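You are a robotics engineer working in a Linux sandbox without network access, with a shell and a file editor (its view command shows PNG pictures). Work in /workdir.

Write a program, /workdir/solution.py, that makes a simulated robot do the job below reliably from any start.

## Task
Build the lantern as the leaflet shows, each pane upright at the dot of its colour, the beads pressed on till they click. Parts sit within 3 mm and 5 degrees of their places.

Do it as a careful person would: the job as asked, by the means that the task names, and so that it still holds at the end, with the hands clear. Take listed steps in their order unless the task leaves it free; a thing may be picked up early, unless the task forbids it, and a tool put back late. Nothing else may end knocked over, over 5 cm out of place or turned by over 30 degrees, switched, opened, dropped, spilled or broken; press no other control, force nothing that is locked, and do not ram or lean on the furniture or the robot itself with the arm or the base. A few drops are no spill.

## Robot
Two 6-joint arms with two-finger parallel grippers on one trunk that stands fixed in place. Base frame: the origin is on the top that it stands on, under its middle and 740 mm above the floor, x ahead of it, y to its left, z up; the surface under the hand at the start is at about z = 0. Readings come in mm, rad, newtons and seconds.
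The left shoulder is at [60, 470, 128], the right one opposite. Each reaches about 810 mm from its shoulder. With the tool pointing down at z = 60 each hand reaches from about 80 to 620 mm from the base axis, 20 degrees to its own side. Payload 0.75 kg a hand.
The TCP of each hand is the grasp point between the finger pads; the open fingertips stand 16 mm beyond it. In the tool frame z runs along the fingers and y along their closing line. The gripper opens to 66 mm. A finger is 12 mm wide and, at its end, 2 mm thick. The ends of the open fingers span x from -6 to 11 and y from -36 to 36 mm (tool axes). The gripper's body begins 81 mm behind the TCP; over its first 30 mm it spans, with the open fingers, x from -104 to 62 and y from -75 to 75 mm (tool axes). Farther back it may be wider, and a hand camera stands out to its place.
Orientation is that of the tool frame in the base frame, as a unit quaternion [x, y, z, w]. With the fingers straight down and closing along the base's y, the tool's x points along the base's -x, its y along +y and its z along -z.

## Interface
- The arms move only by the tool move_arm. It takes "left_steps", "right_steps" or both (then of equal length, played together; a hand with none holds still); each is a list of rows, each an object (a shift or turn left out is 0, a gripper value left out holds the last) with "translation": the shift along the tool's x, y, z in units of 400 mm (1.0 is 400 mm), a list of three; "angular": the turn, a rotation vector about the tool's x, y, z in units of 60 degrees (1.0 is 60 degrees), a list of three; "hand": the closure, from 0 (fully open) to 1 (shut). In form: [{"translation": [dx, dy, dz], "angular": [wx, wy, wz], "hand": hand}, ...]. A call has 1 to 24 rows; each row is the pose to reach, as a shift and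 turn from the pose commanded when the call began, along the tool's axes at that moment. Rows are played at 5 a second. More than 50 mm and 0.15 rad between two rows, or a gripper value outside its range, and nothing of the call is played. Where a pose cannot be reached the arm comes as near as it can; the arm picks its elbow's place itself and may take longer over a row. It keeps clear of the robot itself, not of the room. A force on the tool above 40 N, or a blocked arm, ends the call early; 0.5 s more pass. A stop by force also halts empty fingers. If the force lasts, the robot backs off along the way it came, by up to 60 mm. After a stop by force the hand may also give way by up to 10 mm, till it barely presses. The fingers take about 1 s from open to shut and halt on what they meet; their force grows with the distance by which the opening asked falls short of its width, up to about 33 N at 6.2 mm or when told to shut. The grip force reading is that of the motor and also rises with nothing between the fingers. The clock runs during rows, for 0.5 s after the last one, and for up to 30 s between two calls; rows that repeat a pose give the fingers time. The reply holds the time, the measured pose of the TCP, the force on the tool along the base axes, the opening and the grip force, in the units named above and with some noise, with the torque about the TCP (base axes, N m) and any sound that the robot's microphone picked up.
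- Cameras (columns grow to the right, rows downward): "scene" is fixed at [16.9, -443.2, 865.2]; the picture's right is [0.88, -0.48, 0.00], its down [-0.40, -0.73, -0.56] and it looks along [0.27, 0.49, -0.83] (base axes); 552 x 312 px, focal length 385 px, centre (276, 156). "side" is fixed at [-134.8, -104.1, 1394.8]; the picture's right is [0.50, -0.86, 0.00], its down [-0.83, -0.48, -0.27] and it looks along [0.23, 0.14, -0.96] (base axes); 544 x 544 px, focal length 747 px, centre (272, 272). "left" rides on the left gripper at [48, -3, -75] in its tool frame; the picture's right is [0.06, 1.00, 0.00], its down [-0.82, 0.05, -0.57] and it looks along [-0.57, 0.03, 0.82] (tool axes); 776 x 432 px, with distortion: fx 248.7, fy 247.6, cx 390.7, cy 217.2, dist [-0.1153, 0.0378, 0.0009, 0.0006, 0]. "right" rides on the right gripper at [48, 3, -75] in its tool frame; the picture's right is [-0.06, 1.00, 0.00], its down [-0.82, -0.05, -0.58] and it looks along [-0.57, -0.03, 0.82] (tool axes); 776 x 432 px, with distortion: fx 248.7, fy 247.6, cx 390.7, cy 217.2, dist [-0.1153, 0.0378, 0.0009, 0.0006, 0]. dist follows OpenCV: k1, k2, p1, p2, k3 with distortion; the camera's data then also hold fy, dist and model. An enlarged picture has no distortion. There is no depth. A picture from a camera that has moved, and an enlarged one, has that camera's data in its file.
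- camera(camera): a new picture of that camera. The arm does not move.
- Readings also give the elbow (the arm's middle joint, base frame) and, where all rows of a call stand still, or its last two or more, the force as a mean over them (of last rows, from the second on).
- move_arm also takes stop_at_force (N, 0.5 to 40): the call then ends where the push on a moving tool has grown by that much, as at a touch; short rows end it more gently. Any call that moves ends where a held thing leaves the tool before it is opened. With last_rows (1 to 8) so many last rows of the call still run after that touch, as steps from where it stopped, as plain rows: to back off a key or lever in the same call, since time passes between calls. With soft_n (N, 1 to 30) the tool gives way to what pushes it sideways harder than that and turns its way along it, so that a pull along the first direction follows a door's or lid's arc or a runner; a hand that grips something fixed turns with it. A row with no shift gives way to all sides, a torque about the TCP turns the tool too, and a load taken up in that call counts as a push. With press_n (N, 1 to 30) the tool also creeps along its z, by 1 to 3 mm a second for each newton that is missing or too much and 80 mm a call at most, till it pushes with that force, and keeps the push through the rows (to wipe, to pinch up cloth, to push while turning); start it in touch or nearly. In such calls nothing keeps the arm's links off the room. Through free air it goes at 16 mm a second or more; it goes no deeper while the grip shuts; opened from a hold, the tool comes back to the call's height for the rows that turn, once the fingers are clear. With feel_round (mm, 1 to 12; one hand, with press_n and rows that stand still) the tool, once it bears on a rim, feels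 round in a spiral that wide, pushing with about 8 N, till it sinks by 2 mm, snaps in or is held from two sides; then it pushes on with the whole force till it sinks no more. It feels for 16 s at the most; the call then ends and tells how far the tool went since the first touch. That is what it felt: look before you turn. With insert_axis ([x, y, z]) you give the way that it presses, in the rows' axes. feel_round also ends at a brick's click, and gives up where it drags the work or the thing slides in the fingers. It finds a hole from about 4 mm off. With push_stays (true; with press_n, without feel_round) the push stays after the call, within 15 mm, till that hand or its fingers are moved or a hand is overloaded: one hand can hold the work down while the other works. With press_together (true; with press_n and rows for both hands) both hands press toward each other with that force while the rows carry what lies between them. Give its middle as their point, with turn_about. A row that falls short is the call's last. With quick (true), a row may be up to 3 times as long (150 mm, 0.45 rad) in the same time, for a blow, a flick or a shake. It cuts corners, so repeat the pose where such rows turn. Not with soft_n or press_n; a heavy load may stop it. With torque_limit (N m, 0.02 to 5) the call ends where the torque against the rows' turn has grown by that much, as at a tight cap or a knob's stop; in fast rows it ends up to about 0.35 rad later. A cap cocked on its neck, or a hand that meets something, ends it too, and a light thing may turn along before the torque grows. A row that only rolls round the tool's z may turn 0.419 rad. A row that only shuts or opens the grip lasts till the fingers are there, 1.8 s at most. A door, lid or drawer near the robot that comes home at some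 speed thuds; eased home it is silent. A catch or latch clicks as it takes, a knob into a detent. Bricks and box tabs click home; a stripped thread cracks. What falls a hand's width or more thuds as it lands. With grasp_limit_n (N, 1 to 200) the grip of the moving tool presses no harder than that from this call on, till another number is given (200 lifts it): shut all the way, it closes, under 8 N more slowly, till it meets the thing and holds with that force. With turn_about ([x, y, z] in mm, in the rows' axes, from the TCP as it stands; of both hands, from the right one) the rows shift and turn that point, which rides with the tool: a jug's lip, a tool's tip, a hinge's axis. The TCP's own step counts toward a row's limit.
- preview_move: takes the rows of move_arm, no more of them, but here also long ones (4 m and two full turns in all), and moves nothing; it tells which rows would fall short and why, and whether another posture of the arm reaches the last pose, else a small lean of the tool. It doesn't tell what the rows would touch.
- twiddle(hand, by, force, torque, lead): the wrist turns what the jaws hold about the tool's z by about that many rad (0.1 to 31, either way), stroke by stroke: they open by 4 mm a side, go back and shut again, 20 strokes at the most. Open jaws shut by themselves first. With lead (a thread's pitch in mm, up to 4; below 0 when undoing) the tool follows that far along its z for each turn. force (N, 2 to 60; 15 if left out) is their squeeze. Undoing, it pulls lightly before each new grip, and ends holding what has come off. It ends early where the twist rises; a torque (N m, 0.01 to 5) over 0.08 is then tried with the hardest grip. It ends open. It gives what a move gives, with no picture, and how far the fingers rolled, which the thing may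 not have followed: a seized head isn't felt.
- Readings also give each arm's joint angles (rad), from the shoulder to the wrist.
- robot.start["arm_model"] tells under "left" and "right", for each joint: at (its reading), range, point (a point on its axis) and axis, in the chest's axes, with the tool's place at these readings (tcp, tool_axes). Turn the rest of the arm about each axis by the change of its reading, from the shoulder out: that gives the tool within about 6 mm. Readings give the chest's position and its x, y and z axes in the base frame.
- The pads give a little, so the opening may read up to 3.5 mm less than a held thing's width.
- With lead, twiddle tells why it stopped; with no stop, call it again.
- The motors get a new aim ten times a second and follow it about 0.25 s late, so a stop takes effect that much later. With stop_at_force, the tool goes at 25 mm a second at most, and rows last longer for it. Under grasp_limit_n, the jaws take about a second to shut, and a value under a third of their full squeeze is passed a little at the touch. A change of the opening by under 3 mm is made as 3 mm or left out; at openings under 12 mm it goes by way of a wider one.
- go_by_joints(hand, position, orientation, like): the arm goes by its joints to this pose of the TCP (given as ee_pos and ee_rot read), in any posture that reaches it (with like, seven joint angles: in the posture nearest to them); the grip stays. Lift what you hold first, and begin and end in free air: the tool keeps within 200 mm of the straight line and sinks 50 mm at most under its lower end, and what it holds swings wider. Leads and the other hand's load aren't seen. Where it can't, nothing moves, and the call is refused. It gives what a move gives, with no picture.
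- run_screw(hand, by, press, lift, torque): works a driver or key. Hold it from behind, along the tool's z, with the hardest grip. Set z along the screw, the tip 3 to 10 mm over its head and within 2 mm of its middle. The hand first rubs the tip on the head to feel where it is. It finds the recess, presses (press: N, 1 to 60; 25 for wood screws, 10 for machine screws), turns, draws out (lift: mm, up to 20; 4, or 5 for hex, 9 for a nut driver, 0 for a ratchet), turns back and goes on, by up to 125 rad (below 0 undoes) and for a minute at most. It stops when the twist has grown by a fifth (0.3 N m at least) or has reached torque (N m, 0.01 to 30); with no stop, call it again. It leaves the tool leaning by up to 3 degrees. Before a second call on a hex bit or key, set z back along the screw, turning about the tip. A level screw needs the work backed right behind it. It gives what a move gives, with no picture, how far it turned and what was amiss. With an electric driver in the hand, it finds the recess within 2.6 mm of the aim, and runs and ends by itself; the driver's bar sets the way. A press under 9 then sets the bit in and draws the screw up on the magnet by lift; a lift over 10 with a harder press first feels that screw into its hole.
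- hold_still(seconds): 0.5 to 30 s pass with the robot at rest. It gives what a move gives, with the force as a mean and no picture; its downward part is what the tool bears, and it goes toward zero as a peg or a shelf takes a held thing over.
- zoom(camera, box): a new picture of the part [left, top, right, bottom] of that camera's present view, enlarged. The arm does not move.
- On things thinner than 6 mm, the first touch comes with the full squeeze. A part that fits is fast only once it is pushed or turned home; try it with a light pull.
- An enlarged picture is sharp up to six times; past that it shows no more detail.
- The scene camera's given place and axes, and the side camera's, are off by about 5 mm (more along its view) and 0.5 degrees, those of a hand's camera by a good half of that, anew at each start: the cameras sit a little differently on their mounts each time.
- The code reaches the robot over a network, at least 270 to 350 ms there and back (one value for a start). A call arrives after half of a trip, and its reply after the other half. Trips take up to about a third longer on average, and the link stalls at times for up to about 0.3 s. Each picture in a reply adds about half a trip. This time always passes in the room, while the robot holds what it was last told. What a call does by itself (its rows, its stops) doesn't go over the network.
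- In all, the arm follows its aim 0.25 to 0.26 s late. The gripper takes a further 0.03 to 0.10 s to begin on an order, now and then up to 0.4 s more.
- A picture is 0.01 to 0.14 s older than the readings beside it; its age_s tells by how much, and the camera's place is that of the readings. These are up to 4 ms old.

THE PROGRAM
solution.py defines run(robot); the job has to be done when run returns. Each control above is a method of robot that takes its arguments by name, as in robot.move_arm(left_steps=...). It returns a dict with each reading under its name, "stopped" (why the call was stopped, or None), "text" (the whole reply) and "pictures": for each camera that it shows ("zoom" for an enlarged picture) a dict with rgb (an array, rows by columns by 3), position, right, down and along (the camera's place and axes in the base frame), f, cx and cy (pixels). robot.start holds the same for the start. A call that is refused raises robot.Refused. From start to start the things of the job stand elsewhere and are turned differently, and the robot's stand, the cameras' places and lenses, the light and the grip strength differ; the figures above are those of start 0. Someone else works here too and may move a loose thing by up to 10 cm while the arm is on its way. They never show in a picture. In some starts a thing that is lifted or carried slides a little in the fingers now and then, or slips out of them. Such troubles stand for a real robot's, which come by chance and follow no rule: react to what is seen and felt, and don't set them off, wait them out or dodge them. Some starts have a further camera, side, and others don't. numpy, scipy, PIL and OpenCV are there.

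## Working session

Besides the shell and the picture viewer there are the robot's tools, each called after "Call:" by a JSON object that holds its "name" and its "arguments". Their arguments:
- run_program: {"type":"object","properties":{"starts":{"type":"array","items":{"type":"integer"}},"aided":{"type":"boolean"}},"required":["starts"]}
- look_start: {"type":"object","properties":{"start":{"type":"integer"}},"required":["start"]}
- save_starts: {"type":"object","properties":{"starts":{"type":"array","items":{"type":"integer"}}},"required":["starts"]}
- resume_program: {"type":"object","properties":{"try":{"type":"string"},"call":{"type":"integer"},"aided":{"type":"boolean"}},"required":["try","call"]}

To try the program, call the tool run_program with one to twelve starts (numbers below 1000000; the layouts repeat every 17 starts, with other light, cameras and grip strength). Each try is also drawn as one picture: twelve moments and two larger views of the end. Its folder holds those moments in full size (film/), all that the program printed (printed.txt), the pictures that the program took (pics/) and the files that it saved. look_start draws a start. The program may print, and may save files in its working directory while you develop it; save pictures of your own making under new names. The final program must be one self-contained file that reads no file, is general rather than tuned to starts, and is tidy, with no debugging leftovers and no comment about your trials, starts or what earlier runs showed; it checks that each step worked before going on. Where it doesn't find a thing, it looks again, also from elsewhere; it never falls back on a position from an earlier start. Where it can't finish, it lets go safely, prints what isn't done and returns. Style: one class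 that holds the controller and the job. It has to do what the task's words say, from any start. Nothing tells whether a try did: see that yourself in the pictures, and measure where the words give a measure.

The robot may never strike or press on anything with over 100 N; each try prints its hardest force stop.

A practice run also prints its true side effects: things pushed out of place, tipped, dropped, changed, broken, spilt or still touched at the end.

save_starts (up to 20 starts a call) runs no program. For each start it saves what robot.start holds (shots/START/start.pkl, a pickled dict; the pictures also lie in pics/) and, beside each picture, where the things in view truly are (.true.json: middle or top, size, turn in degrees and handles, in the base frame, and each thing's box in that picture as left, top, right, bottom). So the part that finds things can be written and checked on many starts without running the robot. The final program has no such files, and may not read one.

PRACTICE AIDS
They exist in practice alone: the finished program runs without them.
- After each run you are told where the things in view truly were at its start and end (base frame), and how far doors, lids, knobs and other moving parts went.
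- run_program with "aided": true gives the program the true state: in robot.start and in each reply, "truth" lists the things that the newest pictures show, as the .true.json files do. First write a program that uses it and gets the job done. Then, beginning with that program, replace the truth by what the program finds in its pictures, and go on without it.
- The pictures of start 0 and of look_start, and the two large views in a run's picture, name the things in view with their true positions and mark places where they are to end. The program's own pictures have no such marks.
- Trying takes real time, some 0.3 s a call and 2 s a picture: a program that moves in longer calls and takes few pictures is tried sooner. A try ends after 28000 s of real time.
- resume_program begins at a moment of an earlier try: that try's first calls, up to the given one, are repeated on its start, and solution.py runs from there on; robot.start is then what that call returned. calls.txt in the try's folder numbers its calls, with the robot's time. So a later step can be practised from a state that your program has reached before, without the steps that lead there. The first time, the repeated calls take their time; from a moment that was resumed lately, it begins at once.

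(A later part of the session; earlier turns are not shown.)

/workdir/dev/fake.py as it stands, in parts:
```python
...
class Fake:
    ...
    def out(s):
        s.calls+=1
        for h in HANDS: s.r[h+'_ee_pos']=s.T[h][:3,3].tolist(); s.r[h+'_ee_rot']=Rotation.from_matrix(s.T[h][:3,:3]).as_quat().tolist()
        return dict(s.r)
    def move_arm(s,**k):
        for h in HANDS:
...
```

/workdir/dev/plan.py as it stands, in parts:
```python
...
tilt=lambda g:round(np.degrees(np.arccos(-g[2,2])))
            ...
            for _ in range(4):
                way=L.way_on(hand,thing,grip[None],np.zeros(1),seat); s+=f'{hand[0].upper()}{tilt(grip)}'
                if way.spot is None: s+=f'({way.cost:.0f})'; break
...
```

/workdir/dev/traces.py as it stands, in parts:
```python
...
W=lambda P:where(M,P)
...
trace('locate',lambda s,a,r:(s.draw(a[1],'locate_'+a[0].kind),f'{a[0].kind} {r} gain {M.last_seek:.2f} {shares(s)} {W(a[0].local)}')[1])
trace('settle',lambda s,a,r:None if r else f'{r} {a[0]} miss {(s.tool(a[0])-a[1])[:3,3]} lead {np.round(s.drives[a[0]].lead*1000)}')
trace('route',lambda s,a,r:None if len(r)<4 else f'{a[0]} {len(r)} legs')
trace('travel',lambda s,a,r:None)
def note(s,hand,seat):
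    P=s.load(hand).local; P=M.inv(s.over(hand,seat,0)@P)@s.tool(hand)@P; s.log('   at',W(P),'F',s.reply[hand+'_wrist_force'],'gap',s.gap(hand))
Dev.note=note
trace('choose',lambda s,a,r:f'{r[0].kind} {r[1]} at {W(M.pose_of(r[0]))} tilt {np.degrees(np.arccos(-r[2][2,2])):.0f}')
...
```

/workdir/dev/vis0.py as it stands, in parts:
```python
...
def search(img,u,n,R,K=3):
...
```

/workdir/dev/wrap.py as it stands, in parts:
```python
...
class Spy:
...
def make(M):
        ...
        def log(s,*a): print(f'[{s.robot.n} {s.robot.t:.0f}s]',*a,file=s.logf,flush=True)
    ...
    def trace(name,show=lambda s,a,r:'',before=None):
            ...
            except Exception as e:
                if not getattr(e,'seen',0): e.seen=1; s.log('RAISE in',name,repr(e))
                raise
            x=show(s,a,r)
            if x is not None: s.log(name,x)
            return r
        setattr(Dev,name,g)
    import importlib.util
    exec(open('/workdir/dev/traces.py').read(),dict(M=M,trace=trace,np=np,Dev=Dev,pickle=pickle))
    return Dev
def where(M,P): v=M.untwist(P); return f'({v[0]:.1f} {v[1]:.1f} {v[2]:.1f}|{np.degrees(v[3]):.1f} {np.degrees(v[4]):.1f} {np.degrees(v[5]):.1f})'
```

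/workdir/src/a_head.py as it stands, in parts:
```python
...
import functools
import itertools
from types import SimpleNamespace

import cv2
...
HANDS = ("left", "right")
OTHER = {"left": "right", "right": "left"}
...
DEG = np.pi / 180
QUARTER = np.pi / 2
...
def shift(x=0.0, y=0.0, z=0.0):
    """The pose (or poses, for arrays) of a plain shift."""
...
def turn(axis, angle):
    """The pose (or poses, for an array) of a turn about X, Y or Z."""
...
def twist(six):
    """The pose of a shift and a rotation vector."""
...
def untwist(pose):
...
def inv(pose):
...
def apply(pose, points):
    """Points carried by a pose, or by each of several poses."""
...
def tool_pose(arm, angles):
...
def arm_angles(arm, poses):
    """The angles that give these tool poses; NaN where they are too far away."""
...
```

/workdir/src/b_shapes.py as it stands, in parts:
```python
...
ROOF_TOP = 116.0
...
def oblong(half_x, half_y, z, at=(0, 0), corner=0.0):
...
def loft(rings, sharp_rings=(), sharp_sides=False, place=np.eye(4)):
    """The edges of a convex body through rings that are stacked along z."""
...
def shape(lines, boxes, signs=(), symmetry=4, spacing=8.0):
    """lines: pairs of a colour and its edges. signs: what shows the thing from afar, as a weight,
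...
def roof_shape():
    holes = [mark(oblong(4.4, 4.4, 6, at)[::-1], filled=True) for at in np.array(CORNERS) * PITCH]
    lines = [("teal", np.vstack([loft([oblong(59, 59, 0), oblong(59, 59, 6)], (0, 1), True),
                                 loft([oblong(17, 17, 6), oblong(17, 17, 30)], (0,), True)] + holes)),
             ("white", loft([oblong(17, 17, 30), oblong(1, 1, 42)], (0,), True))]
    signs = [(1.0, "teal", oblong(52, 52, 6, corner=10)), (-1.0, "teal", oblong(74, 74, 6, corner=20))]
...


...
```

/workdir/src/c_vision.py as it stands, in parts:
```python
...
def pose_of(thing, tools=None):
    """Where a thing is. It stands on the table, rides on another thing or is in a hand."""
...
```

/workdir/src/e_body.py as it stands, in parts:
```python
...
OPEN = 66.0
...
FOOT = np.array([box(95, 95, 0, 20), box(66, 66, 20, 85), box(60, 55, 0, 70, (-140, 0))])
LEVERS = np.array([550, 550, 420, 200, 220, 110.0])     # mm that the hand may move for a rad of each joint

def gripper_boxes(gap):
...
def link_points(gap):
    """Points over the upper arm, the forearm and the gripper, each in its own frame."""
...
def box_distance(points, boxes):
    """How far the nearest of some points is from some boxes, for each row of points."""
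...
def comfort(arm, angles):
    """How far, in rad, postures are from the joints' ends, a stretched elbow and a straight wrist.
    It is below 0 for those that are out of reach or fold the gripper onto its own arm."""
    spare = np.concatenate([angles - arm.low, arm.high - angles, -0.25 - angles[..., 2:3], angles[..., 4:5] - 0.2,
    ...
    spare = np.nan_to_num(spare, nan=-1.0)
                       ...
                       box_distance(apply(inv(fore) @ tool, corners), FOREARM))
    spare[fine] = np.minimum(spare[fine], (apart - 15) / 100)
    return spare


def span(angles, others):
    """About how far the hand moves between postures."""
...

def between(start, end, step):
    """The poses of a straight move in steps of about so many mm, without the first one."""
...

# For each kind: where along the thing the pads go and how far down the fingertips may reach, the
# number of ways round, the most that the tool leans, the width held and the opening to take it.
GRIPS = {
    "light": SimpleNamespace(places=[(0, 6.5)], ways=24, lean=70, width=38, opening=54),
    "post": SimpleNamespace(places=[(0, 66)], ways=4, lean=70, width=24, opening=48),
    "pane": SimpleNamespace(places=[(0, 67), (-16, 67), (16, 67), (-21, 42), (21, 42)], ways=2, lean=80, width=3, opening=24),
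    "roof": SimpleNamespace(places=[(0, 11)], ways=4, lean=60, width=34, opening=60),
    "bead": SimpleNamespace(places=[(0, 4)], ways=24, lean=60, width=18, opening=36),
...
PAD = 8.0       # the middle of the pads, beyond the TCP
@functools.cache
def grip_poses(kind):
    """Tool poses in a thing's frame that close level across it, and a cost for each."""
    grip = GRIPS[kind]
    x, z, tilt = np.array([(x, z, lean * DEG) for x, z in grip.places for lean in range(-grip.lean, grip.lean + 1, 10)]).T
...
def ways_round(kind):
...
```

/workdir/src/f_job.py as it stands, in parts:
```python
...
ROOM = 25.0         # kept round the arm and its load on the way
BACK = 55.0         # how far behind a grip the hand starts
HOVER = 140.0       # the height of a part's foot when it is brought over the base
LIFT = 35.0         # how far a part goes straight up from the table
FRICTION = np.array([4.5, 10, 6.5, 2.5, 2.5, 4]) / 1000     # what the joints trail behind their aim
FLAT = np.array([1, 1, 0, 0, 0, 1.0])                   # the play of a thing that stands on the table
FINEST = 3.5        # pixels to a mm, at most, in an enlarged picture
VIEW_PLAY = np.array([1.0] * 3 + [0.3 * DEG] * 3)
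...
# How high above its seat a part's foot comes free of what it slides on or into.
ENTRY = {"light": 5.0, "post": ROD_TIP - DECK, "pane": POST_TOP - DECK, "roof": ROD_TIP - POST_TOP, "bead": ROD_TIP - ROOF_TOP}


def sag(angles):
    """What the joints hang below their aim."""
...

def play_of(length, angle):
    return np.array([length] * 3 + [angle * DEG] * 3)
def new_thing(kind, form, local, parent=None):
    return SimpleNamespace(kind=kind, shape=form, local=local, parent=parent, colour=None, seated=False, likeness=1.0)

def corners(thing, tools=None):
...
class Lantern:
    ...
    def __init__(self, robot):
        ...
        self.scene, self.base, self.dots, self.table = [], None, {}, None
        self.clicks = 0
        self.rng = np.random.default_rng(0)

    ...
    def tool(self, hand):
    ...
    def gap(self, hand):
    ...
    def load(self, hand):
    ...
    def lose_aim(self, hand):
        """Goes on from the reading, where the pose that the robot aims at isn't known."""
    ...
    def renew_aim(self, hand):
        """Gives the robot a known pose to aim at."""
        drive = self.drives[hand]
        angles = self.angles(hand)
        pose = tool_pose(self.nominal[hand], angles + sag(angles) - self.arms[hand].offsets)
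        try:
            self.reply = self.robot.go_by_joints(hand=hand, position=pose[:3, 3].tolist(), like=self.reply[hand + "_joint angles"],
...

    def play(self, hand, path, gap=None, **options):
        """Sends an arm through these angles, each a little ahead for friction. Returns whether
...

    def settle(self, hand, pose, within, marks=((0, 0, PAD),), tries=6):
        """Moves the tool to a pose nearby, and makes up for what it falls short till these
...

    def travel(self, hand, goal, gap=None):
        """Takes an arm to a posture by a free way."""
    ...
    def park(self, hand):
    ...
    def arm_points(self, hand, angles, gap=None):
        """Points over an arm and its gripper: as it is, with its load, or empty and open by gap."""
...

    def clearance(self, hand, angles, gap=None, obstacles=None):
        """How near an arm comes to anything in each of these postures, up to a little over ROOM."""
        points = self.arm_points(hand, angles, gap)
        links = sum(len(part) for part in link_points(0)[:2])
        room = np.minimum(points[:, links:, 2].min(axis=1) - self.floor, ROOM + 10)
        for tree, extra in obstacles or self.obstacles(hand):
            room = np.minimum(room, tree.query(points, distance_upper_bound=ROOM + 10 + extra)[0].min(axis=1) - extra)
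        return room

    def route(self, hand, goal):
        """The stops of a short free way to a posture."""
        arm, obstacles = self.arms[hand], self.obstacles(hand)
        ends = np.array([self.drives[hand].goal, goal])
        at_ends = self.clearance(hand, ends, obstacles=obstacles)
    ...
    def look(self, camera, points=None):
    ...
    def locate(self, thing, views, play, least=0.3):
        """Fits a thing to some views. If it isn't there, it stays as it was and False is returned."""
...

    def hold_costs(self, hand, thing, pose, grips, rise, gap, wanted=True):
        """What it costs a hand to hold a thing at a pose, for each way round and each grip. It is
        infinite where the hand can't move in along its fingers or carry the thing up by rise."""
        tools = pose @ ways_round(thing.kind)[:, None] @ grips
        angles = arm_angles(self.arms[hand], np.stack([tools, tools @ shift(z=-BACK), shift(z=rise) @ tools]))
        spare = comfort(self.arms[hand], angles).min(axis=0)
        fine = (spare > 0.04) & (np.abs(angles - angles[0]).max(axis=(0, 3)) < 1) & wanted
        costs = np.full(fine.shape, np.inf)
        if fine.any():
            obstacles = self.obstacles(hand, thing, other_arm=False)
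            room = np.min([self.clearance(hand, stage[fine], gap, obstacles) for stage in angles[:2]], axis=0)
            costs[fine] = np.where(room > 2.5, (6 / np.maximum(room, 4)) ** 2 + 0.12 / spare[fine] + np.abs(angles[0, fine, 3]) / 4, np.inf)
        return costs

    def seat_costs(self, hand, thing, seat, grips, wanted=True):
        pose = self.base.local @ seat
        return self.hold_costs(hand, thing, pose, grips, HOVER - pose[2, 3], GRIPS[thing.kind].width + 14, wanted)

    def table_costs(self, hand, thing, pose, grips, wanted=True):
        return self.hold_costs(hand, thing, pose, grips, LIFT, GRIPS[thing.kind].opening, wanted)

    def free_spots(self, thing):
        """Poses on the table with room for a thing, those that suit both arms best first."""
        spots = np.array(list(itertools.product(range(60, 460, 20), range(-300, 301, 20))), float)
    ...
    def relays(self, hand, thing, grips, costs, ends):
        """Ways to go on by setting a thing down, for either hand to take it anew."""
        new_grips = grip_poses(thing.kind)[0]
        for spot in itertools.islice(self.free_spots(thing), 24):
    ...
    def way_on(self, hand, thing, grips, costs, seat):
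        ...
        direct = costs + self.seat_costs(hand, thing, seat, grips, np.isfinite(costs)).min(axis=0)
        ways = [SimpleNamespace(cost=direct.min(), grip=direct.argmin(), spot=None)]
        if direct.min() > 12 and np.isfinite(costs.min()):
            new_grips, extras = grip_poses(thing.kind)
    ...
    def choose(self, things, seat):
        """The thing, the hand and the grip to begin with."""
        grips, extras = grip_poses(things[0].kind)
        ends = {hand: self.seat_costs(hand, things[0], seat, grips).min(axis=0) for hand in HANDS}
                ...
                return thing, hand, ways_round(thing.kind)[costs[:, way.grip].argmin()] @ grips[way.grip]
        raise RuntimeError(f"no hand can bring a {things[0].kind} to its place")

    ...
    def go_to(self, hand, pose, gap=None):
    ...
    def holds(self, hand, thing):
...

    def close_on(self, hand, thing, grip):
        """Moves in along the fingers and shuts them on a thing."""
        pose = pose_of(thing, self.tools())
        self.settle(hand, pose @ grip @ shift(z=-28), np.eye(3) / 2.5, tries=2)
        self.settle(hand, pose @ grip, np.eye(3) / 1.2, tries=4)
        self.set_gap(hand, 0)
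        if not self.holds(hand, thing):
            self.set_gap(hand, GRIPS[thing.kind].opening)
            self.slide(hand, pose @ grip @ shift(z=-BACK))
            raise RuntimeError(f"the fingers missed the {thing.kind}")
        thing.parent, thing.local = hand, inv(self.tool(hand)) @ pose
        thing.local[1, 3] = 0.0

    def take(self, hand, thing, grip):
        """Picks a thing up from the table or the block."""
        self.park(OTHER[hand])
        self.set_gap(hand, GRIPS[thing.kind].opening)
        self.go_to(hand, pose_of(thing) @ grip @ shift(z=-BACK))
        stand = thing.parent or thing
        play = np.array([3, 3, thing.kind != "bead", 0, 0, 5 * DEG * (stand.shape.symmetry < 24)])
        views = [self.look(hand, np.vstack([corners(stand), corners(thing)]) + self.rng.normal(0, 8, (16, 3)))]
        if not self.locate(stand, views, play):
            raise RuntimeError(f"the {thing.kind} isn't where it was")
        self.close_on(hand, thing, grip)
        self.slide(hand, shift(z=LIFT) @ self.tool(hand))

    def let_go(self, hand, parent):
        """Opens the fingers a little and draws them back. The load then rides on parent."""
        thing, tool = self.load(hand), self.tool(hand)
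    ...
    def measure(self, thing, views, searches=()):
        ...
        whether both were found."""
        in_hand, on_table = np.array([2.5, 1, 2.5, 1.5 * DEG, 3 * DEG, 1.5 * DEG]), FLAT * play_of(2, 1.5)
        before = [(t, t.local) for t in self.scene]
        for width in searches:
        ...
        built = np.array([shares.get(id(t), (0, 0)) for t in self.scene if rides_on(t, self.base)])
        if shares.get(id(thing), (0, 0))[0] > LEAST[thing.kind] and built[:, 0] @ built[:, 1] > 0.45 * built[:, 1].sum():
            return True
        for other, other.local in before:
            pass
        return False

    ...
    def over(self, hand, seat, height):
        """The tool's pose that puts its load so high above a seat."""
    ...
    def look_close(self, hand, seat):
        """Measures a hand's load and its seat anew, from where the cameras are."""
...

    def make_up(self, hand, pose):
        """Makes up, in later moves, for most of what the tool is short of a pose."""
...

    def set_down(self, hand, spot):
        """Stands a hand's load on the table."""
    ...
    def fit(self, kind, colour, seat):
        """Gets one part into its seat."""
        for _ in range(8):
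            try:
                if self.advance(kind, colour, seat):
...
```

View /workdir/m1.png

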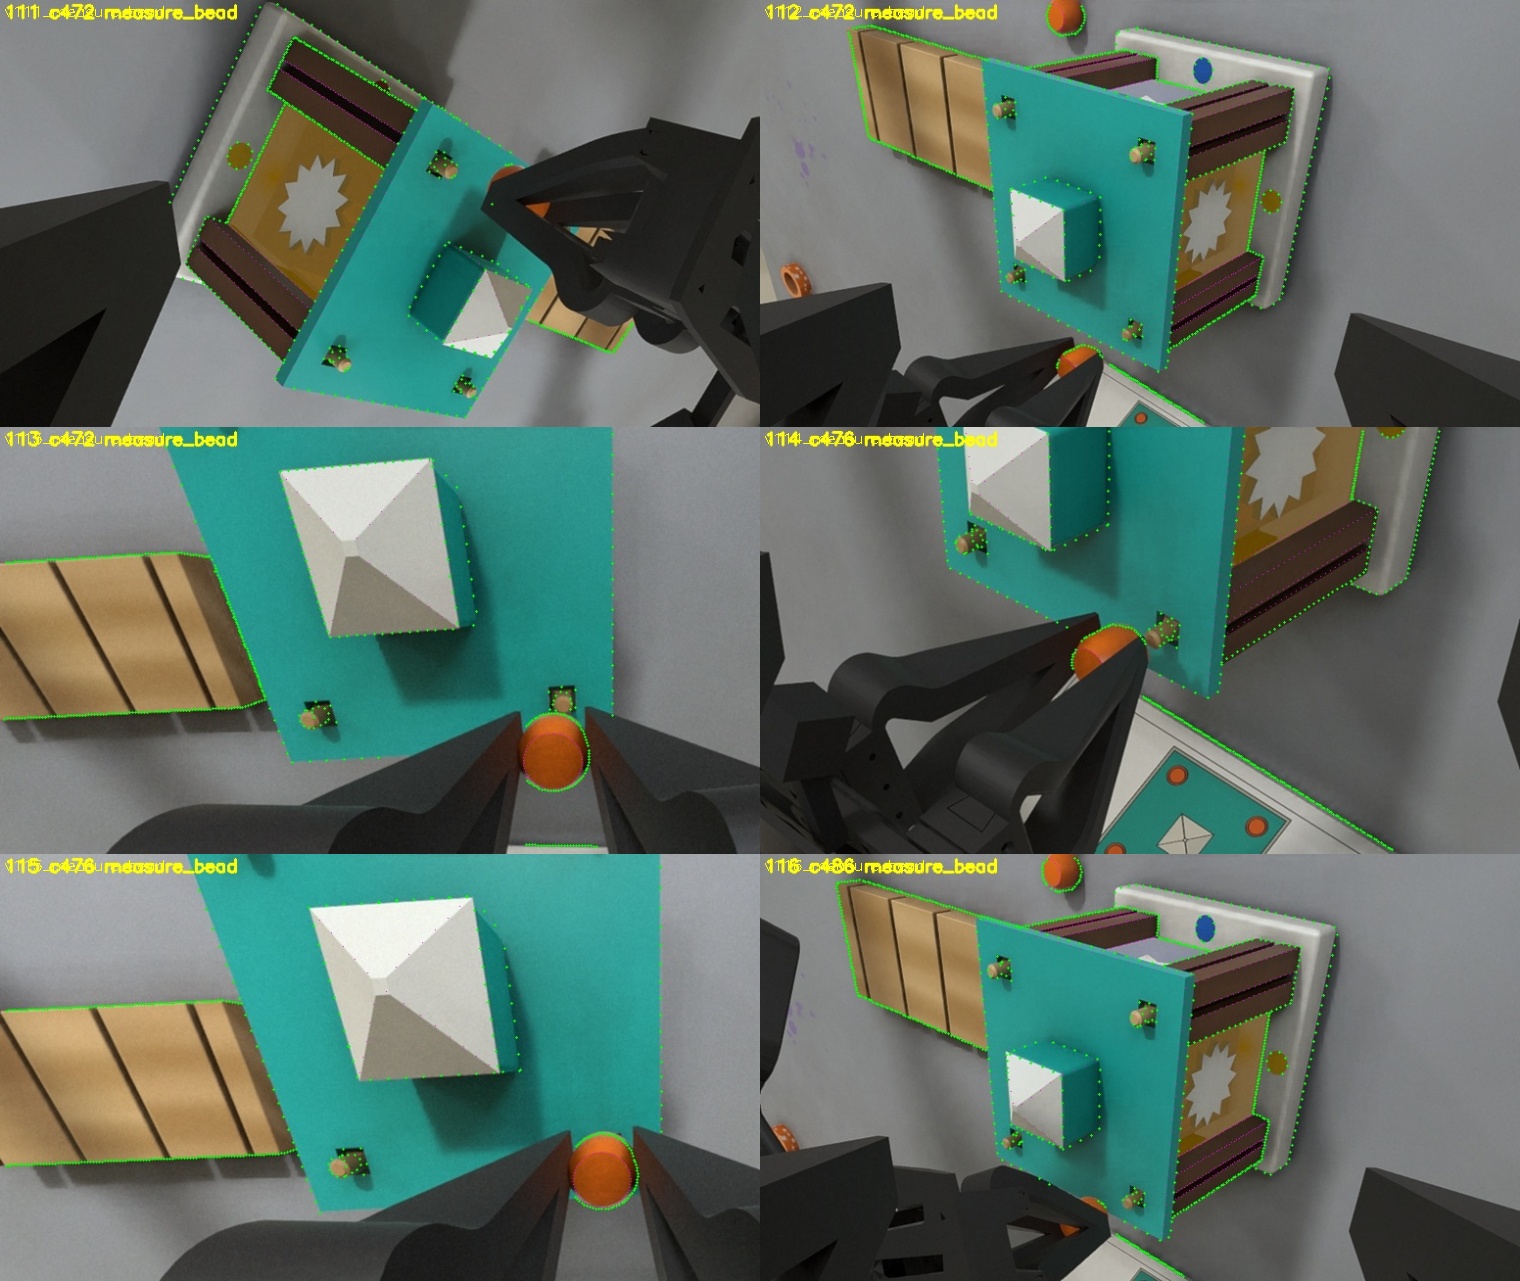

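```bash
cd /workdir && cp -r src /tmp/src_021 && python3 - <<'E'
import re
def sub(f,a,b,n=1):
    s=open(f).read(); assert s.count(a)>=1,(f,a); assert n==0 or s.count(a)==n,(f,a,s.count(a)); open(f,'w').write(s.replace(a,b))
def between(f,start,end,new):
    s=open(f).read(); i=s.index(start); j=s.index(end,i); open(f,'w').write(s[:i]+new+s[j:])
F='src/f_job.py'; B='src/e_body.py'; S='src/b_shapes.py'
# shapes
sub(S,'''    lines = [("teal", np.vstack([loft([oblong(59, 59, 0), oblong(59, 59, 6)], (0, 1), True),
                                 loft([oblong(17, 17, 6), oblong(17, 17, 30)], (0,), True)] + holes)),''','''    lines = [("teal", np.vstack([loft([oblong(59, 59, 0), oblong(59, 59, 6)], (0, 1), True)] + holes)),''')
# body
sub(B,'''    spare[fine] = np.minimum(spare[fine], (apart - 15) / 100)
''','''    from_foot = box_distance(apply(inv(tool), np.array([(*arm.root[:2, 3], 20)])), gripper_boxes(OPEN))
    spare[fine] = np.minimum(spare[fine], np.minimum(apart - 15, from_foot - 130) / 100)
''')
sub(B,'It is below 0 for those that are out of reach or fold the gripper onto its own arm.','It is below 0 for those that are out of reach or bring the gripper near its own arm or foot.')
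between(B,'def between(','\n\n# -----','''def between(start, end, step, lever=200):
    """The poses of a straight move, without the first one, in steps of under so many mm. A turn
    counts by what it moves the end of a lever."""
    move = untwist(inv(start) @ end)
    count = int(max(np.linalg.norm(move[:3]), lever * np.linalg.norm(move[3:])) / step) + 1
    return start @ np.array([twist(move * part) for part in np.linspace(0, 1, count + 1)[1:]])


def sag(angles):
    """What the joints hang below their aim."""
    return (np.array([0, 11, 11, 0, 0, 0]) + np.array([0, 15, -3, 0, 0, 0]) * np.cos(angles[1])) / 1000


def push_lead(arm, angles, point):
    """How far the joints must be aimed ahead to push straight down with 1 N at a point of the tool."""
    heights = apply(tool_pose(arm, angles + 1e-3 * np.eye(7, 6)), point)[:, 2]
    return (heights[6] - heights[:6]) / STIFFNESS
''')
sub(B,'''LEVERS = np''','''FRICTION = np.array([4.5, 10, 6.5, 2.5, 2.5, 4]) / 1000  # what the joints trail behind their aim
STIFFNESS = np.array([290, 290, 290, 95, 95, 95.0])     # N m for a rad
LEVERS = np''')
sub(B,'''    "post": SimpleNamespace(places''','''    "flame": SimpleNamespace(places=[(0, 14)], ways=24, lean=80, width=9, opening=26),
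    "post": SimpleNamespace(places''')
sub(B,'# For each kind: where along','# For each hold: where along')
sub(B,'def grip_poses(kind):','def grip_poses(hold):'); sub(B,'grip = GRIPS[kind]','grip = GRIPS[hold]')
# job
between(F,'FRICTION = np','FLAT =','')
between(F,'def sag(','def play_of','')
sub(F,'SimpleNamespace(kind=kind, shape=form, local=local, parent=parent, colour=None, seated=False, likeness=1.0)','SimpleNamespace(kind=kind, hold=kind, shape=form, local=local, parent=parent, colour=None, seated=False, likeness=1.0, misses=0)')
sub(F,'GRIPS[thing.kind]','GRIPS[thing.hold]',0); sub(F,'grip_poses(thing.kind)','grip_poses(thing.hold)',0); sub(F,'grip_poses(things[0].kind)','grip_poses(things[0].hold)')
sub(F,'''ENTRY = {''','''ENTRY = {''')
sub(F,'''def play_of''','''# How far above its seat a part may be let go.
LOOSE = {"light": 2.7, "post": 8.0, "pane": 8.0, "roof": 4.0, "bead": 4.0}


def play_of''')
sub(F,'ROD_TIP - ROOF_TOP}\n\n\n#','ROD_TIP - ROOF_TOP}\n#')
sub(F,'        self.clicks = 0\n','        self.snaps = 0\n        self.barred = {hand: [] for hand in HANDS}\n')
between(F,'    def play(self','    def settle(self','''    def play(self, hand, path, gap=None, push=0.0):
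        """Sends an arm through these angles, each a little ahead for friction, and by push. Returns
        whether it went all the way."""
        drive, aims = self.drives[hand], [self.drives[hand].aim]
        if not np.isfinite(path).all():
            raise RuntimeError("a pose is out of reach")
        for angles in path:
            drive.slack = np.clip(drive.slack + 6 * (angles - drive.goal), -FRICTION, FRICTION)
            drive.goal = angles
            ahead = angles + sag(angles) + drive.lead + drive.slack + push
            aims.extend(between(aims[-1], tool_pose(self.nominal[hand], ahead - self.arms[hand].offsets), 48, 340))
        closure = {} if gap is None else {"hand": 1 - gap / OPEN}
        for first in range(1, len(aims), 24):
            moves = [untwist(inv(drive.aim) @ aim) for aim in aims[first:first + 24]]
            rows = [{"translation": (move[:3] / 400).tolist(), "angular": (move[3:] / (60 * DEG)).tolist(), **closure} for move in moves]
            self.reply = self.robot.move_arm(**{hand + "_steps": rows})
            drive.aim = aims[first + len(rows) - 1]
            self.snaps += bool(re.search("heard:.*(snap|click)", self.reply["text"]))
            if "out of reach" in self.reply["text"]:
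                self.barred[hand].append(drive.goal)
            if "out of reach" in self.reply["text"] or self.reply["stopped"]:
                self.lose_aim(hand)
                return False
        return True

    def set_gap(self, hand, gap):
        self.play(hand, [self.drives[hand].goal] * 2, gap)

    def slide(self, hand, pose, step=8.0, push=0.0):
        """Moves the tool in a straight line, by so many mm a row."""
        arm = self.arms[hand]
        poses = between(tool_pose(arm, self.drives[hand].goal), pose, step)
        path = arm_angles(arm, np.concatenate([poses, poses[-1:]]))
        if np.abs(np.diff(np.vstack([self.drives[hand].goal, path]), axis=0)).max() > 0.5:
            raise RuntimeError("the wrist is at its end")
        return self.play(hand, path, push=push)

    def make_up(self, hand, pose, share=0.8):
        """Makes up, in later moves, for a share of what the tool is short of a pose. Returns that."""
        drive, short = self.drives[hand], np.clip(arm_angles(self.arms[hand], pose) - self.angles(hand), -0.02, 0.02)
        drive.lead = np.clip(drive.lead + share * np.nan_to_num(short), -0.04, 0.04)
        return short

''')
between(F,'    def settle(self','    def travel(self','''    def settle(self, hand, pose, within, tries):
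        """Moves the tool to a pose nearby, and makes up for what it falls short till the pads are
        within so many mm. Returns whether nothing held it back."""
        drive, going = self.drives[hand], self.slide(hand, pose)
        for _ in range(tries):
            if not going or np.abs(apply(self.tool(hand) - pose, (0, 0, PAD))).max() < within:
                break
            drive.slack = np.clip(drive.slack + 4 * self.make_up(hand, pose, 0.7), -FRICTION, FRICTION)
            going = self.play(hand, [drive.goal] * 2)
        return going and np.abs(apply(self.tool(hand) - pose, (0, 0, PAD))).max() < within + 3

''')
sub(F,'''        drive = self.drives[hand]
        if not drive.known and''','''        drive = self.drives[hand]
        if not np.isfinite(goal).all():
            raise RuntimeError("a pose is out of reach")
        if not drive.known and''')
between(F,'    def clearance(self','    def route(self','''    def clearance(self, hand, angles, gap=None, obstacles=None):
        """How near an arm comes to anything in each of these postures, up to a little over ROOM."""
        points, back = self.arm_points(hand, angles, gap), inv(tool_pose(self.arms[hand], angles))
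        links = sum(len(part) for part in link_points(0)[:2])
        room = np.minimum(points[:, links:, 2].min(axis=1) - self.floor, ROOM + 10)
        for tree, extra in obstacles or self.obstacles(hand):
            distances, numbers = tree.query(points, distance_upper_bound=ROOM + 10 + extra)
            nearest = np.take_along_axis(numbers, np.argpartition(distances, 50)[:, :50], axis=1) % tree.n
            inner = box_distance(apply(back, tree.data[nearest]), gripper_boxes(self.gap(hand) if gap is None else gap))
            room = np.minimum(room, np.minimum(distances.min(axis=1), inner) - extra)
        return room

''')
between(F,'    def hold_costs(','    def table_costs','''    def hold_costs(self, hand, thing, pose, grips, rise, gap, wanted=True):
        """What it costs a hand to hold a thing at a pose, for each way round and each grip. It is
        infinite where the hand can't move in along its fingers or carry the thing up by rise. A
        single grip is one that is made already, and needs less to spare."""
        tools = pose @ ways_round(thing.kind)[:, None] @ grips
        angles = arm_angles(self.arms[hand], np.stack([tools, tools @ shift(z=-BACK), shift(z=rise) @ tools]))
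        spare, margin = comfort(self.arms[hand], angles).min(axis=0), 1.0 if len(grips) > 1 else 0.1
        fine = (spare > 0.04 * margin) & (np.abs(angles - angles[0]).max(axis=(0, 3)) < 1) & wanted
        for barred in self.barred[hand]:
            fine &= span(angles, barred).min(axis=0) > 45
        costs = np.full(fine.shape, np.inf)
        if fine.any():
            obstacles = self.obstacles(hand, thing, other_arm=False)
            room = np.min([self.clearance(hand, stage[fine], gap, obstacles) for stage in angles[:2]], axis=0)
            cost = (7 / np.maximum(room, 3)) ** 2 + 0.12 / np.maximum(spare[fine], 0.04) + np.abs(angles[0, fine, 3]) / 4
            costs[fine] = np.where(room > 2 * margin, cost, np.inf)
        return costs

    def seat_costs(self, hand, thing, seat, grips, wanted=True):
        pose = shift(z=LOOSE[thing.kind] * (0.5 if len(grips) > 1 else 1)) @ self.base.local @ seat
        return self.hold_costs(hand, thing, pose, grips, HOVER - pose[2, 3], GRIPS[thing.hold].width + 14, wanted)

''')
sub(F,'''        ways = [SimpleNamespace(cost=direct.min(), grip=direct.argmin(), spot=None)]
        if direct.min() > 12 and''','''        ways = [SimpleNamespace(cost=direct.min() + 30 * (thing.misses > 1), grip=direct.argmin(), spot=None)]
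        if ways[0].cost > 12 and''')
sub(F,'''        raise RuntimeError(f"no hand can bring''','''        if things[0].hold == "light":
            things[0].hold = "flame"
            return self.choose(things[:1], seat)
        raise RuntimeError(f"no hand can bring''')
between(F,'    def close_on(','    def let_go','''    def close_on(self, hand, thing, grip):
        """Moves in along the fingers and shuts them on a thing."""
        pose = pose_of(thing, self.tools())
        there = self.settle(hand, pose @ grip @ shift(z=-28), 2.5, 2) and self.settle(hand, pose @ grip, 1.2, 4)
        if there:
            self.set_gap(hand, 0)
        if not (there and self.holds(hand, thing)):
            self.set_gap(hand, GRIPS[thing.hold].opening)
            self.slide(hand, self.tool(hand) @ shift(z=-BACK))
            raise RuntimeError(f"the fingers missed the {thing.kind}")
        thing.parent, thing.local, thing.misses = hand, inv(self.tool(hand)) @ pose, 0
        thing.local[1, 3] = 0.0

    def take(self, hand, thing, grip):
        """Picks a thing up from the table or the block."""
        self.park(OTHER[hand])
        self.set_gap(hand, GRIPS[thing.hold].opening)
        self.go_to(hand, pose_of(thing) @ grip @ shift(z=-BACK))
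        stand = thing.parent or thing
        stand.local = shift(z=-stand.local[2, 3]) @ stand.local
        play = np.array([3, 3, 0.6, 0, 0, 5 * DEG]) if stand.shape.symmetry < 24 else FLAT * play_of(3, 0)
        views = [self.look(hand, np.vstack([corners(stand), corners(thing)]) + self.rng.normal(0, 8, (16, 3)))]
        if not self.locate(stand, views, play):
            raise RuntimeError(f"the {thing.kind} isn't where it was")
        self.close_on(hand, thing, grip)
        self.slide(hand, shift(z=LIFT) @ self.tool(hand))

''')
sub(F,'''        in_hand, on_table = np.array([2.5, 1, 2.5, 1.5 * DEG, 3 * DEG, 1.5 * DEG]), FLAT * play_of(2, 1.5)
        before = [(t, t.local) for t in self.scene]''','''        turns = np.array([1.5, 3, 1.5]) * DEG * (1 if thing.shape.symmetry < 24 else 0.2)
        in_hand, on_table, before = np.r_[2.5, 1, 2.5, turns], FLAT * play_of(2, 1.5), [t.local for t in self.scene]''')
sub(F,'''        for other, other.local in before:
            pass
''','''        for other, local in zip(self.scene, before):
            other.local = local
''')
sub(F,'> 0.45 * built','> 0.4 * built')
between(F,'    def make_up(self, hand, pose):','    def set_down(','''    def poise(self, hand, seat, height):
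        """Lowers a load to a height above its seat till it stands true there. Each time it first
        swings a little aside, so that the joints come the same way and miss by the same."""
        thing, pose = self.load(hand), self.over(hand, seat, height)
        marks = apply(thing.local, oblong(*thing.shape.boxes[0, 1, :2] / 2, 0))
        path = arm_angles(self.arms[hand], shift(z=np.array([6, 7, 7, 6, 4, 2, 0, 0])) @ pose)
        path[1:3] += (0.005, 0, 0, 0.005, 0, 0.008)
        for count in range(6):
            if not self.play(hand, path):
                raise RuntimeError(f"the {hand} arm was stopped over the base")
            miss = np.linalg.norm(apply(self.tool(hand) - pose, marks) * (1, 1, 0.4), axis=1).max()
            self.note(hand, seat, f"poise {miss:.1f}")
            if miss < 0.6 + 0.12 * count:
                return
            self.make_up(hand, pose, 0.8 if miss > 1.5 else 0.5)

    def sink(self, hand, pose, foot, end, most):
        """Lowers the tool to a height above a pose, or till something snaps. Where it sticks, it
        pushes straight down at its point foot, harder each time, with so many N at most. Returns
        the height that it got to."""
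        arm, drive, snaps, force = self.arms[hand], self.drives[hand], self.snaps, 0
        height = self.tool(hand)[2, 3] - pose[2, 3]
        while height > end + 1.2 and force <= most and self.snaps == snaps:
            aim = height - 2 if force else max(height - 12, end - 1.5)
            drive.goal = arm_angles(arm, shift(z=height) @ pose)
            going = self.slide(hand, shift(z=aim) @ pose, 2.5, force * push_lead(arm, drive.goal, foot))
            before, height = height, self.tool(hand)[2, 3] - pose[2, 3]
            self.note(hand, pose, f"sink {aim:.1f} {force}", foot)
            if not going:
                return height
            if abs(height - aim) < 2.5:
                self.make_up(hand, shift(z=height) @ pose, 0.4)
            force = 0 if height < before - 3 else force + 5
        self.play(hand, [arm_angles(arm, shift(z=height) @ pose)] * 2)
        return height

    def lower(self, hand, seat, end, most):
        return self.sink(hand, self.over(hand, seat, 0), self.load(hand).local[:3, 3], end, most)

    def enter(self, hand, seat):
        """Gets a load started into its seat, by light touches in and round its middle. Returns
        whether it is."""
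        thing, phase = self.load(hand), self.rng.uniform(0, 2 * np.pi)
        entry = ENTRY[thing.kind]
        inside = entry - min(3.5, 0.45 * entry)
        self.slide(hand, self.over(hand, seat, entry + 10), 4)
        for count in range(5):
            if not self.look_close(hand, seat):
                return False
            aim = seat @ shift(*apply(turn(Z, phase + count * QUARTER), (1.3 * (count > 0), 0, 0)))
            self.poise(hand, aim, entry + 2.5)
            if self.lower(hand, aim, max(entry - 6, 0), 5 * (thing.kind != "bead")) < inside:
                return self.look_close(hand, seat) and self.height(hand, seat) < inside + 0.5
            self.slide(hand, self.over(hand, aim, entry + 8), 3)
        return False

    def press_top(self, hand, bead):
        """Presses a bead that sits on its rod with the shut fingers."""
        pose, tips = self.tool(hand), np.array([(-6, 0, 16.0), (7, 0, 16)])
        tip = tips[apply(pose, tips)[:, 2].argmin()]
        pose = shift(*apply(pose_of(bead), (0, 0, 18)) - apply(pose, tip)) @ pose
        self.set_gap(hand, 0)
        if self.settle(hand, shift(z=8) @ pose, 1.5, 3):
            self.sink(hand, pose, tip, -5, 30)
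        self.slide(hand, shift(z=35) @ pose)

    def insert(self, hand, seat):
        """Puts a hand's load into its seat and lets go. Returns whether it got there."""
        thing, snaps = self.load(hand), self.snaps
        height = np.inf
        if self.enter(hand, seat):
            height = self.lower(hand, seat, 1.0, 15) if thing.kind != "bead" else 0
        if height > LOOSE[thing.kind]:
            thing.misses += 1
            self.slide(hand, self.over(hand, seat, HOVER - seat[2, 3]), 4)
            return False
        if thing.kind != "bead" or self.snaps == snaps:
            self.lower(hand, seat, *((-4, 20) if thing.kind == "bead" else (min(height, 2) - 2, 0)))
        self.let_go(hand, self.base)
        thing.local, thing.seated = shift(*seat[:3, 3]) if thing.kind == "post" else seat, True
        if thing.kind == "bead" and self.snaps == snaps:
            self.press_top(hand, thing)
        self.locate(thing, [self.look(OTHER[hand], np.vstack([corners(thing), corners(self.base)]))], play_of(1, 1))
        thing.local = shift(*seat[:3, 3]) if thing.kind == "post" else seat
        return True

''')
sub(F,'for _ in range(8):\n            try:','for _ in range(12):\n            try:')
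sub('src/a_head.py','import itertools\n','import itertools\nimport re\n')
T='dev/traces.py'
between(T,'def note(','Dev.note','''def note(s,hand,seat,tag,foot=None):
    P=s.load(hand).local if s.load(hand) else M.shift(*foot)@M.inv(M.shift(*-seat[:3,3])@seat); pose=seat if foot is not None else s.over(hand,seat,0)
    P=M.inv(pose@P)@s.tool(hand)@P; s.log('  ',tag,W(P),'F',*np.round(s.reply[hand+'_wrist_force']).astype(int))
''')
sub(T,"trace('settle',lambda s,a,r:None if r else f'{r} {a[0]} miss {(s.tool(a[0])-a[1])[:3,3]}","trace('settle',lambda s,a,r:None if r else f'{r} {a[0]} miss {(s.tool(a[0])-a[1])[:3,3]}")
sub('dev/fake.py',"        return dict(s.r)\n","        return dict(s.r,text='',stopped=None)\n")
sub('dev/plan.py',"s+=f'{hand[0].upper()}{tilt(grip)}'","s+=f'{hand[0].upper()}{tilt(grip)}'+'f'*(thing.hold=='flame')")
E
(python3 dev/plan.py 0 1 2 3 4 5 6 7 8 > /tmp/pl1.txt 2>&1 & python3 dev/plan.py 9 10 11 12 13 14 15 16 > /tmp/pl2.txt 2>&1; wait); cat /tmp/pl1.txt /tmp/pl2.txt
```

```text
0 li:L0(2) po:L10(1) po:L20(1) po:L10(1) po:L10(1) pa:R20(4) pa:R60~L30(3) pa:R60~L30(3) pa:L40(5) ro:L20(1) be:R20(1) be:L20(1) be:L10(2) be:L10(1) 11s
1 li:L10_R0(2) po:R10(1) po:R20(1) po:R20(1) po:L20(1) pa:R20(1) pa:R10(1) pa:R40(5) pa:R10(1) ro:L30(1) be:R10(1) be:R20(1) be:R20(1) be:R20(1) 10s
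2 li:L0(3) po:L10(1) po:L10(1) po:L10(1) po:L10(1) pa:FAIL pa:FAIL pa:FAIL pa:L20(2) ro:L20(1) be:L20(1) be:L10(1) be:L10(1) be:L10(2) 11s
3 li:R10_R0(3) po:L10(1) po:L10(1) po:L10(1) po:L20(1) pa:R20(1) pa:FAIL pa:R10(2) pa:R10(2) ro:L20(1) be:L10(1) be:L10(2) be:R10(1) be:L10(1) 13s
4 li:L0(4) po:L10(1) po:L10(1) po:L10(1) po:L20(1) pa:R60~L30(3) pa:R60~L30(4) pa:R60~L30(3) pa:R60~L30(3) ro:L10(1) be:L10(2) be:L30(1) be:L30(1) be:R20_L20(1) 16s
5 li:L0(3) po:L10(1) po:L10(1) po:L10(1) po:L20(1) pa:R20(2) pa:R10(1) pa:FAIL pa:R40(5) ro:L20(1) be:L10(1) be:L10(1) be:R20(1) be:L10(1) 11s
6 li:L0(2) po:L10(1) po:L10(1) po:L10(1) po:L10(1) pa:FAIL pa:R60~L30(3) pa:R60~L30(3) pa:L40(5) ro:L10(1) be:L10(1) be:L20(1) be:L10(1) be:L20(1) 11s
7 li:R10_R0(3) po:R20(1) po:R30(1) po:L30(1) po:R50(2) pa:R20(2) pa:R40(5) pa:R10(2) pa:R10(2) ro:L30(1) be:R20(1) be:R20(2) be:R20(1) be:R10(1) 7s
8 li:L0(2) po:L20(1) po:L10(1) po:L10(1) po:L20(1) pa:R40(5) pa:R20(1) pa:R10(1) pa:R10(1) ro:L20(1) be:R20(1) be:L10(1) be:L10(1) be:R20(2) 11s
9 li:R0(3) po:R20(1) po:R10(1) po:L40(1) po:L20(1) pa:R10(1) pa:R10(1) pa:R0(1) pa:R0(1) ro:L20(1) be:R20(1) be:R20(1) be:R10(1) be:R20(1) 11s
10 li:R20_L0(3) po:L10(1) po:L10(1) po:L10(1) po:R20(1) pa:L10(1) pa:L10(1) pa:L10(1) pa:L10(1) ro:R10(1) be:L20(1) be:L10(1) be:L10(2) be:L10(1) 12s
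11 li:L0(4) po:L10(1) po:L10(1) po:L10(1) po:L10(1) pa:R60~L30(3) pa:L40(5) pa:FAIL pa:L30(4) ro:L10(1) be:L10(2) be:L10(1) be:L10(2) be:L10(1) 12s
12 li:L0(3) po:L20(1) po:L10(1) po:L10(1) po:L10(1) pa:R60~L30(3) pa:R60~L30(3) pa:R40(5) pa:R60~L30(3) ro:L20(1) be:R30(1) be:L10(1) be:L20(1) be:L10(1) 12s
13 li:L50f(4) po:L50(1) po:L30(1) po:L40(2) po:L10_R30(1) pa:R20(2) pa:FAIL pa:R20(2) pa:FAIL ro:L40(1) be:L30(1) be:L20(1) be:R20(1) be:R30(1) 12s
14 li:L0(3) po:L20(1) po:L10(1) po:R20(1) po:L20(2) pa:R20(3) pa:R40(5) pa:R20(2) pa:FAIL ro:L20(1) be:L10(2) be:R20(1) be:L20(1) be:L10(2) 9s
15 li:L0(2) po:R20(1) po:L10(1) po:L10(1) po:L10(1) pa:FAIL pa:R20(2) pa:R20(1) pa:R10(2) ro:L10(1) be:R20(1) be:L20(1) be:L10(1) be:R10(1) 10s
16 li:L0(3) po:L0(1) po:L20(1) po:L10(1) po:L30(1) pa:FAIL pa:FAIL pa:FAIL pa:FAIL ro:L10(1) be:L10(1) be:L10(2) be:R30(1) be:L10(1) 12s
```

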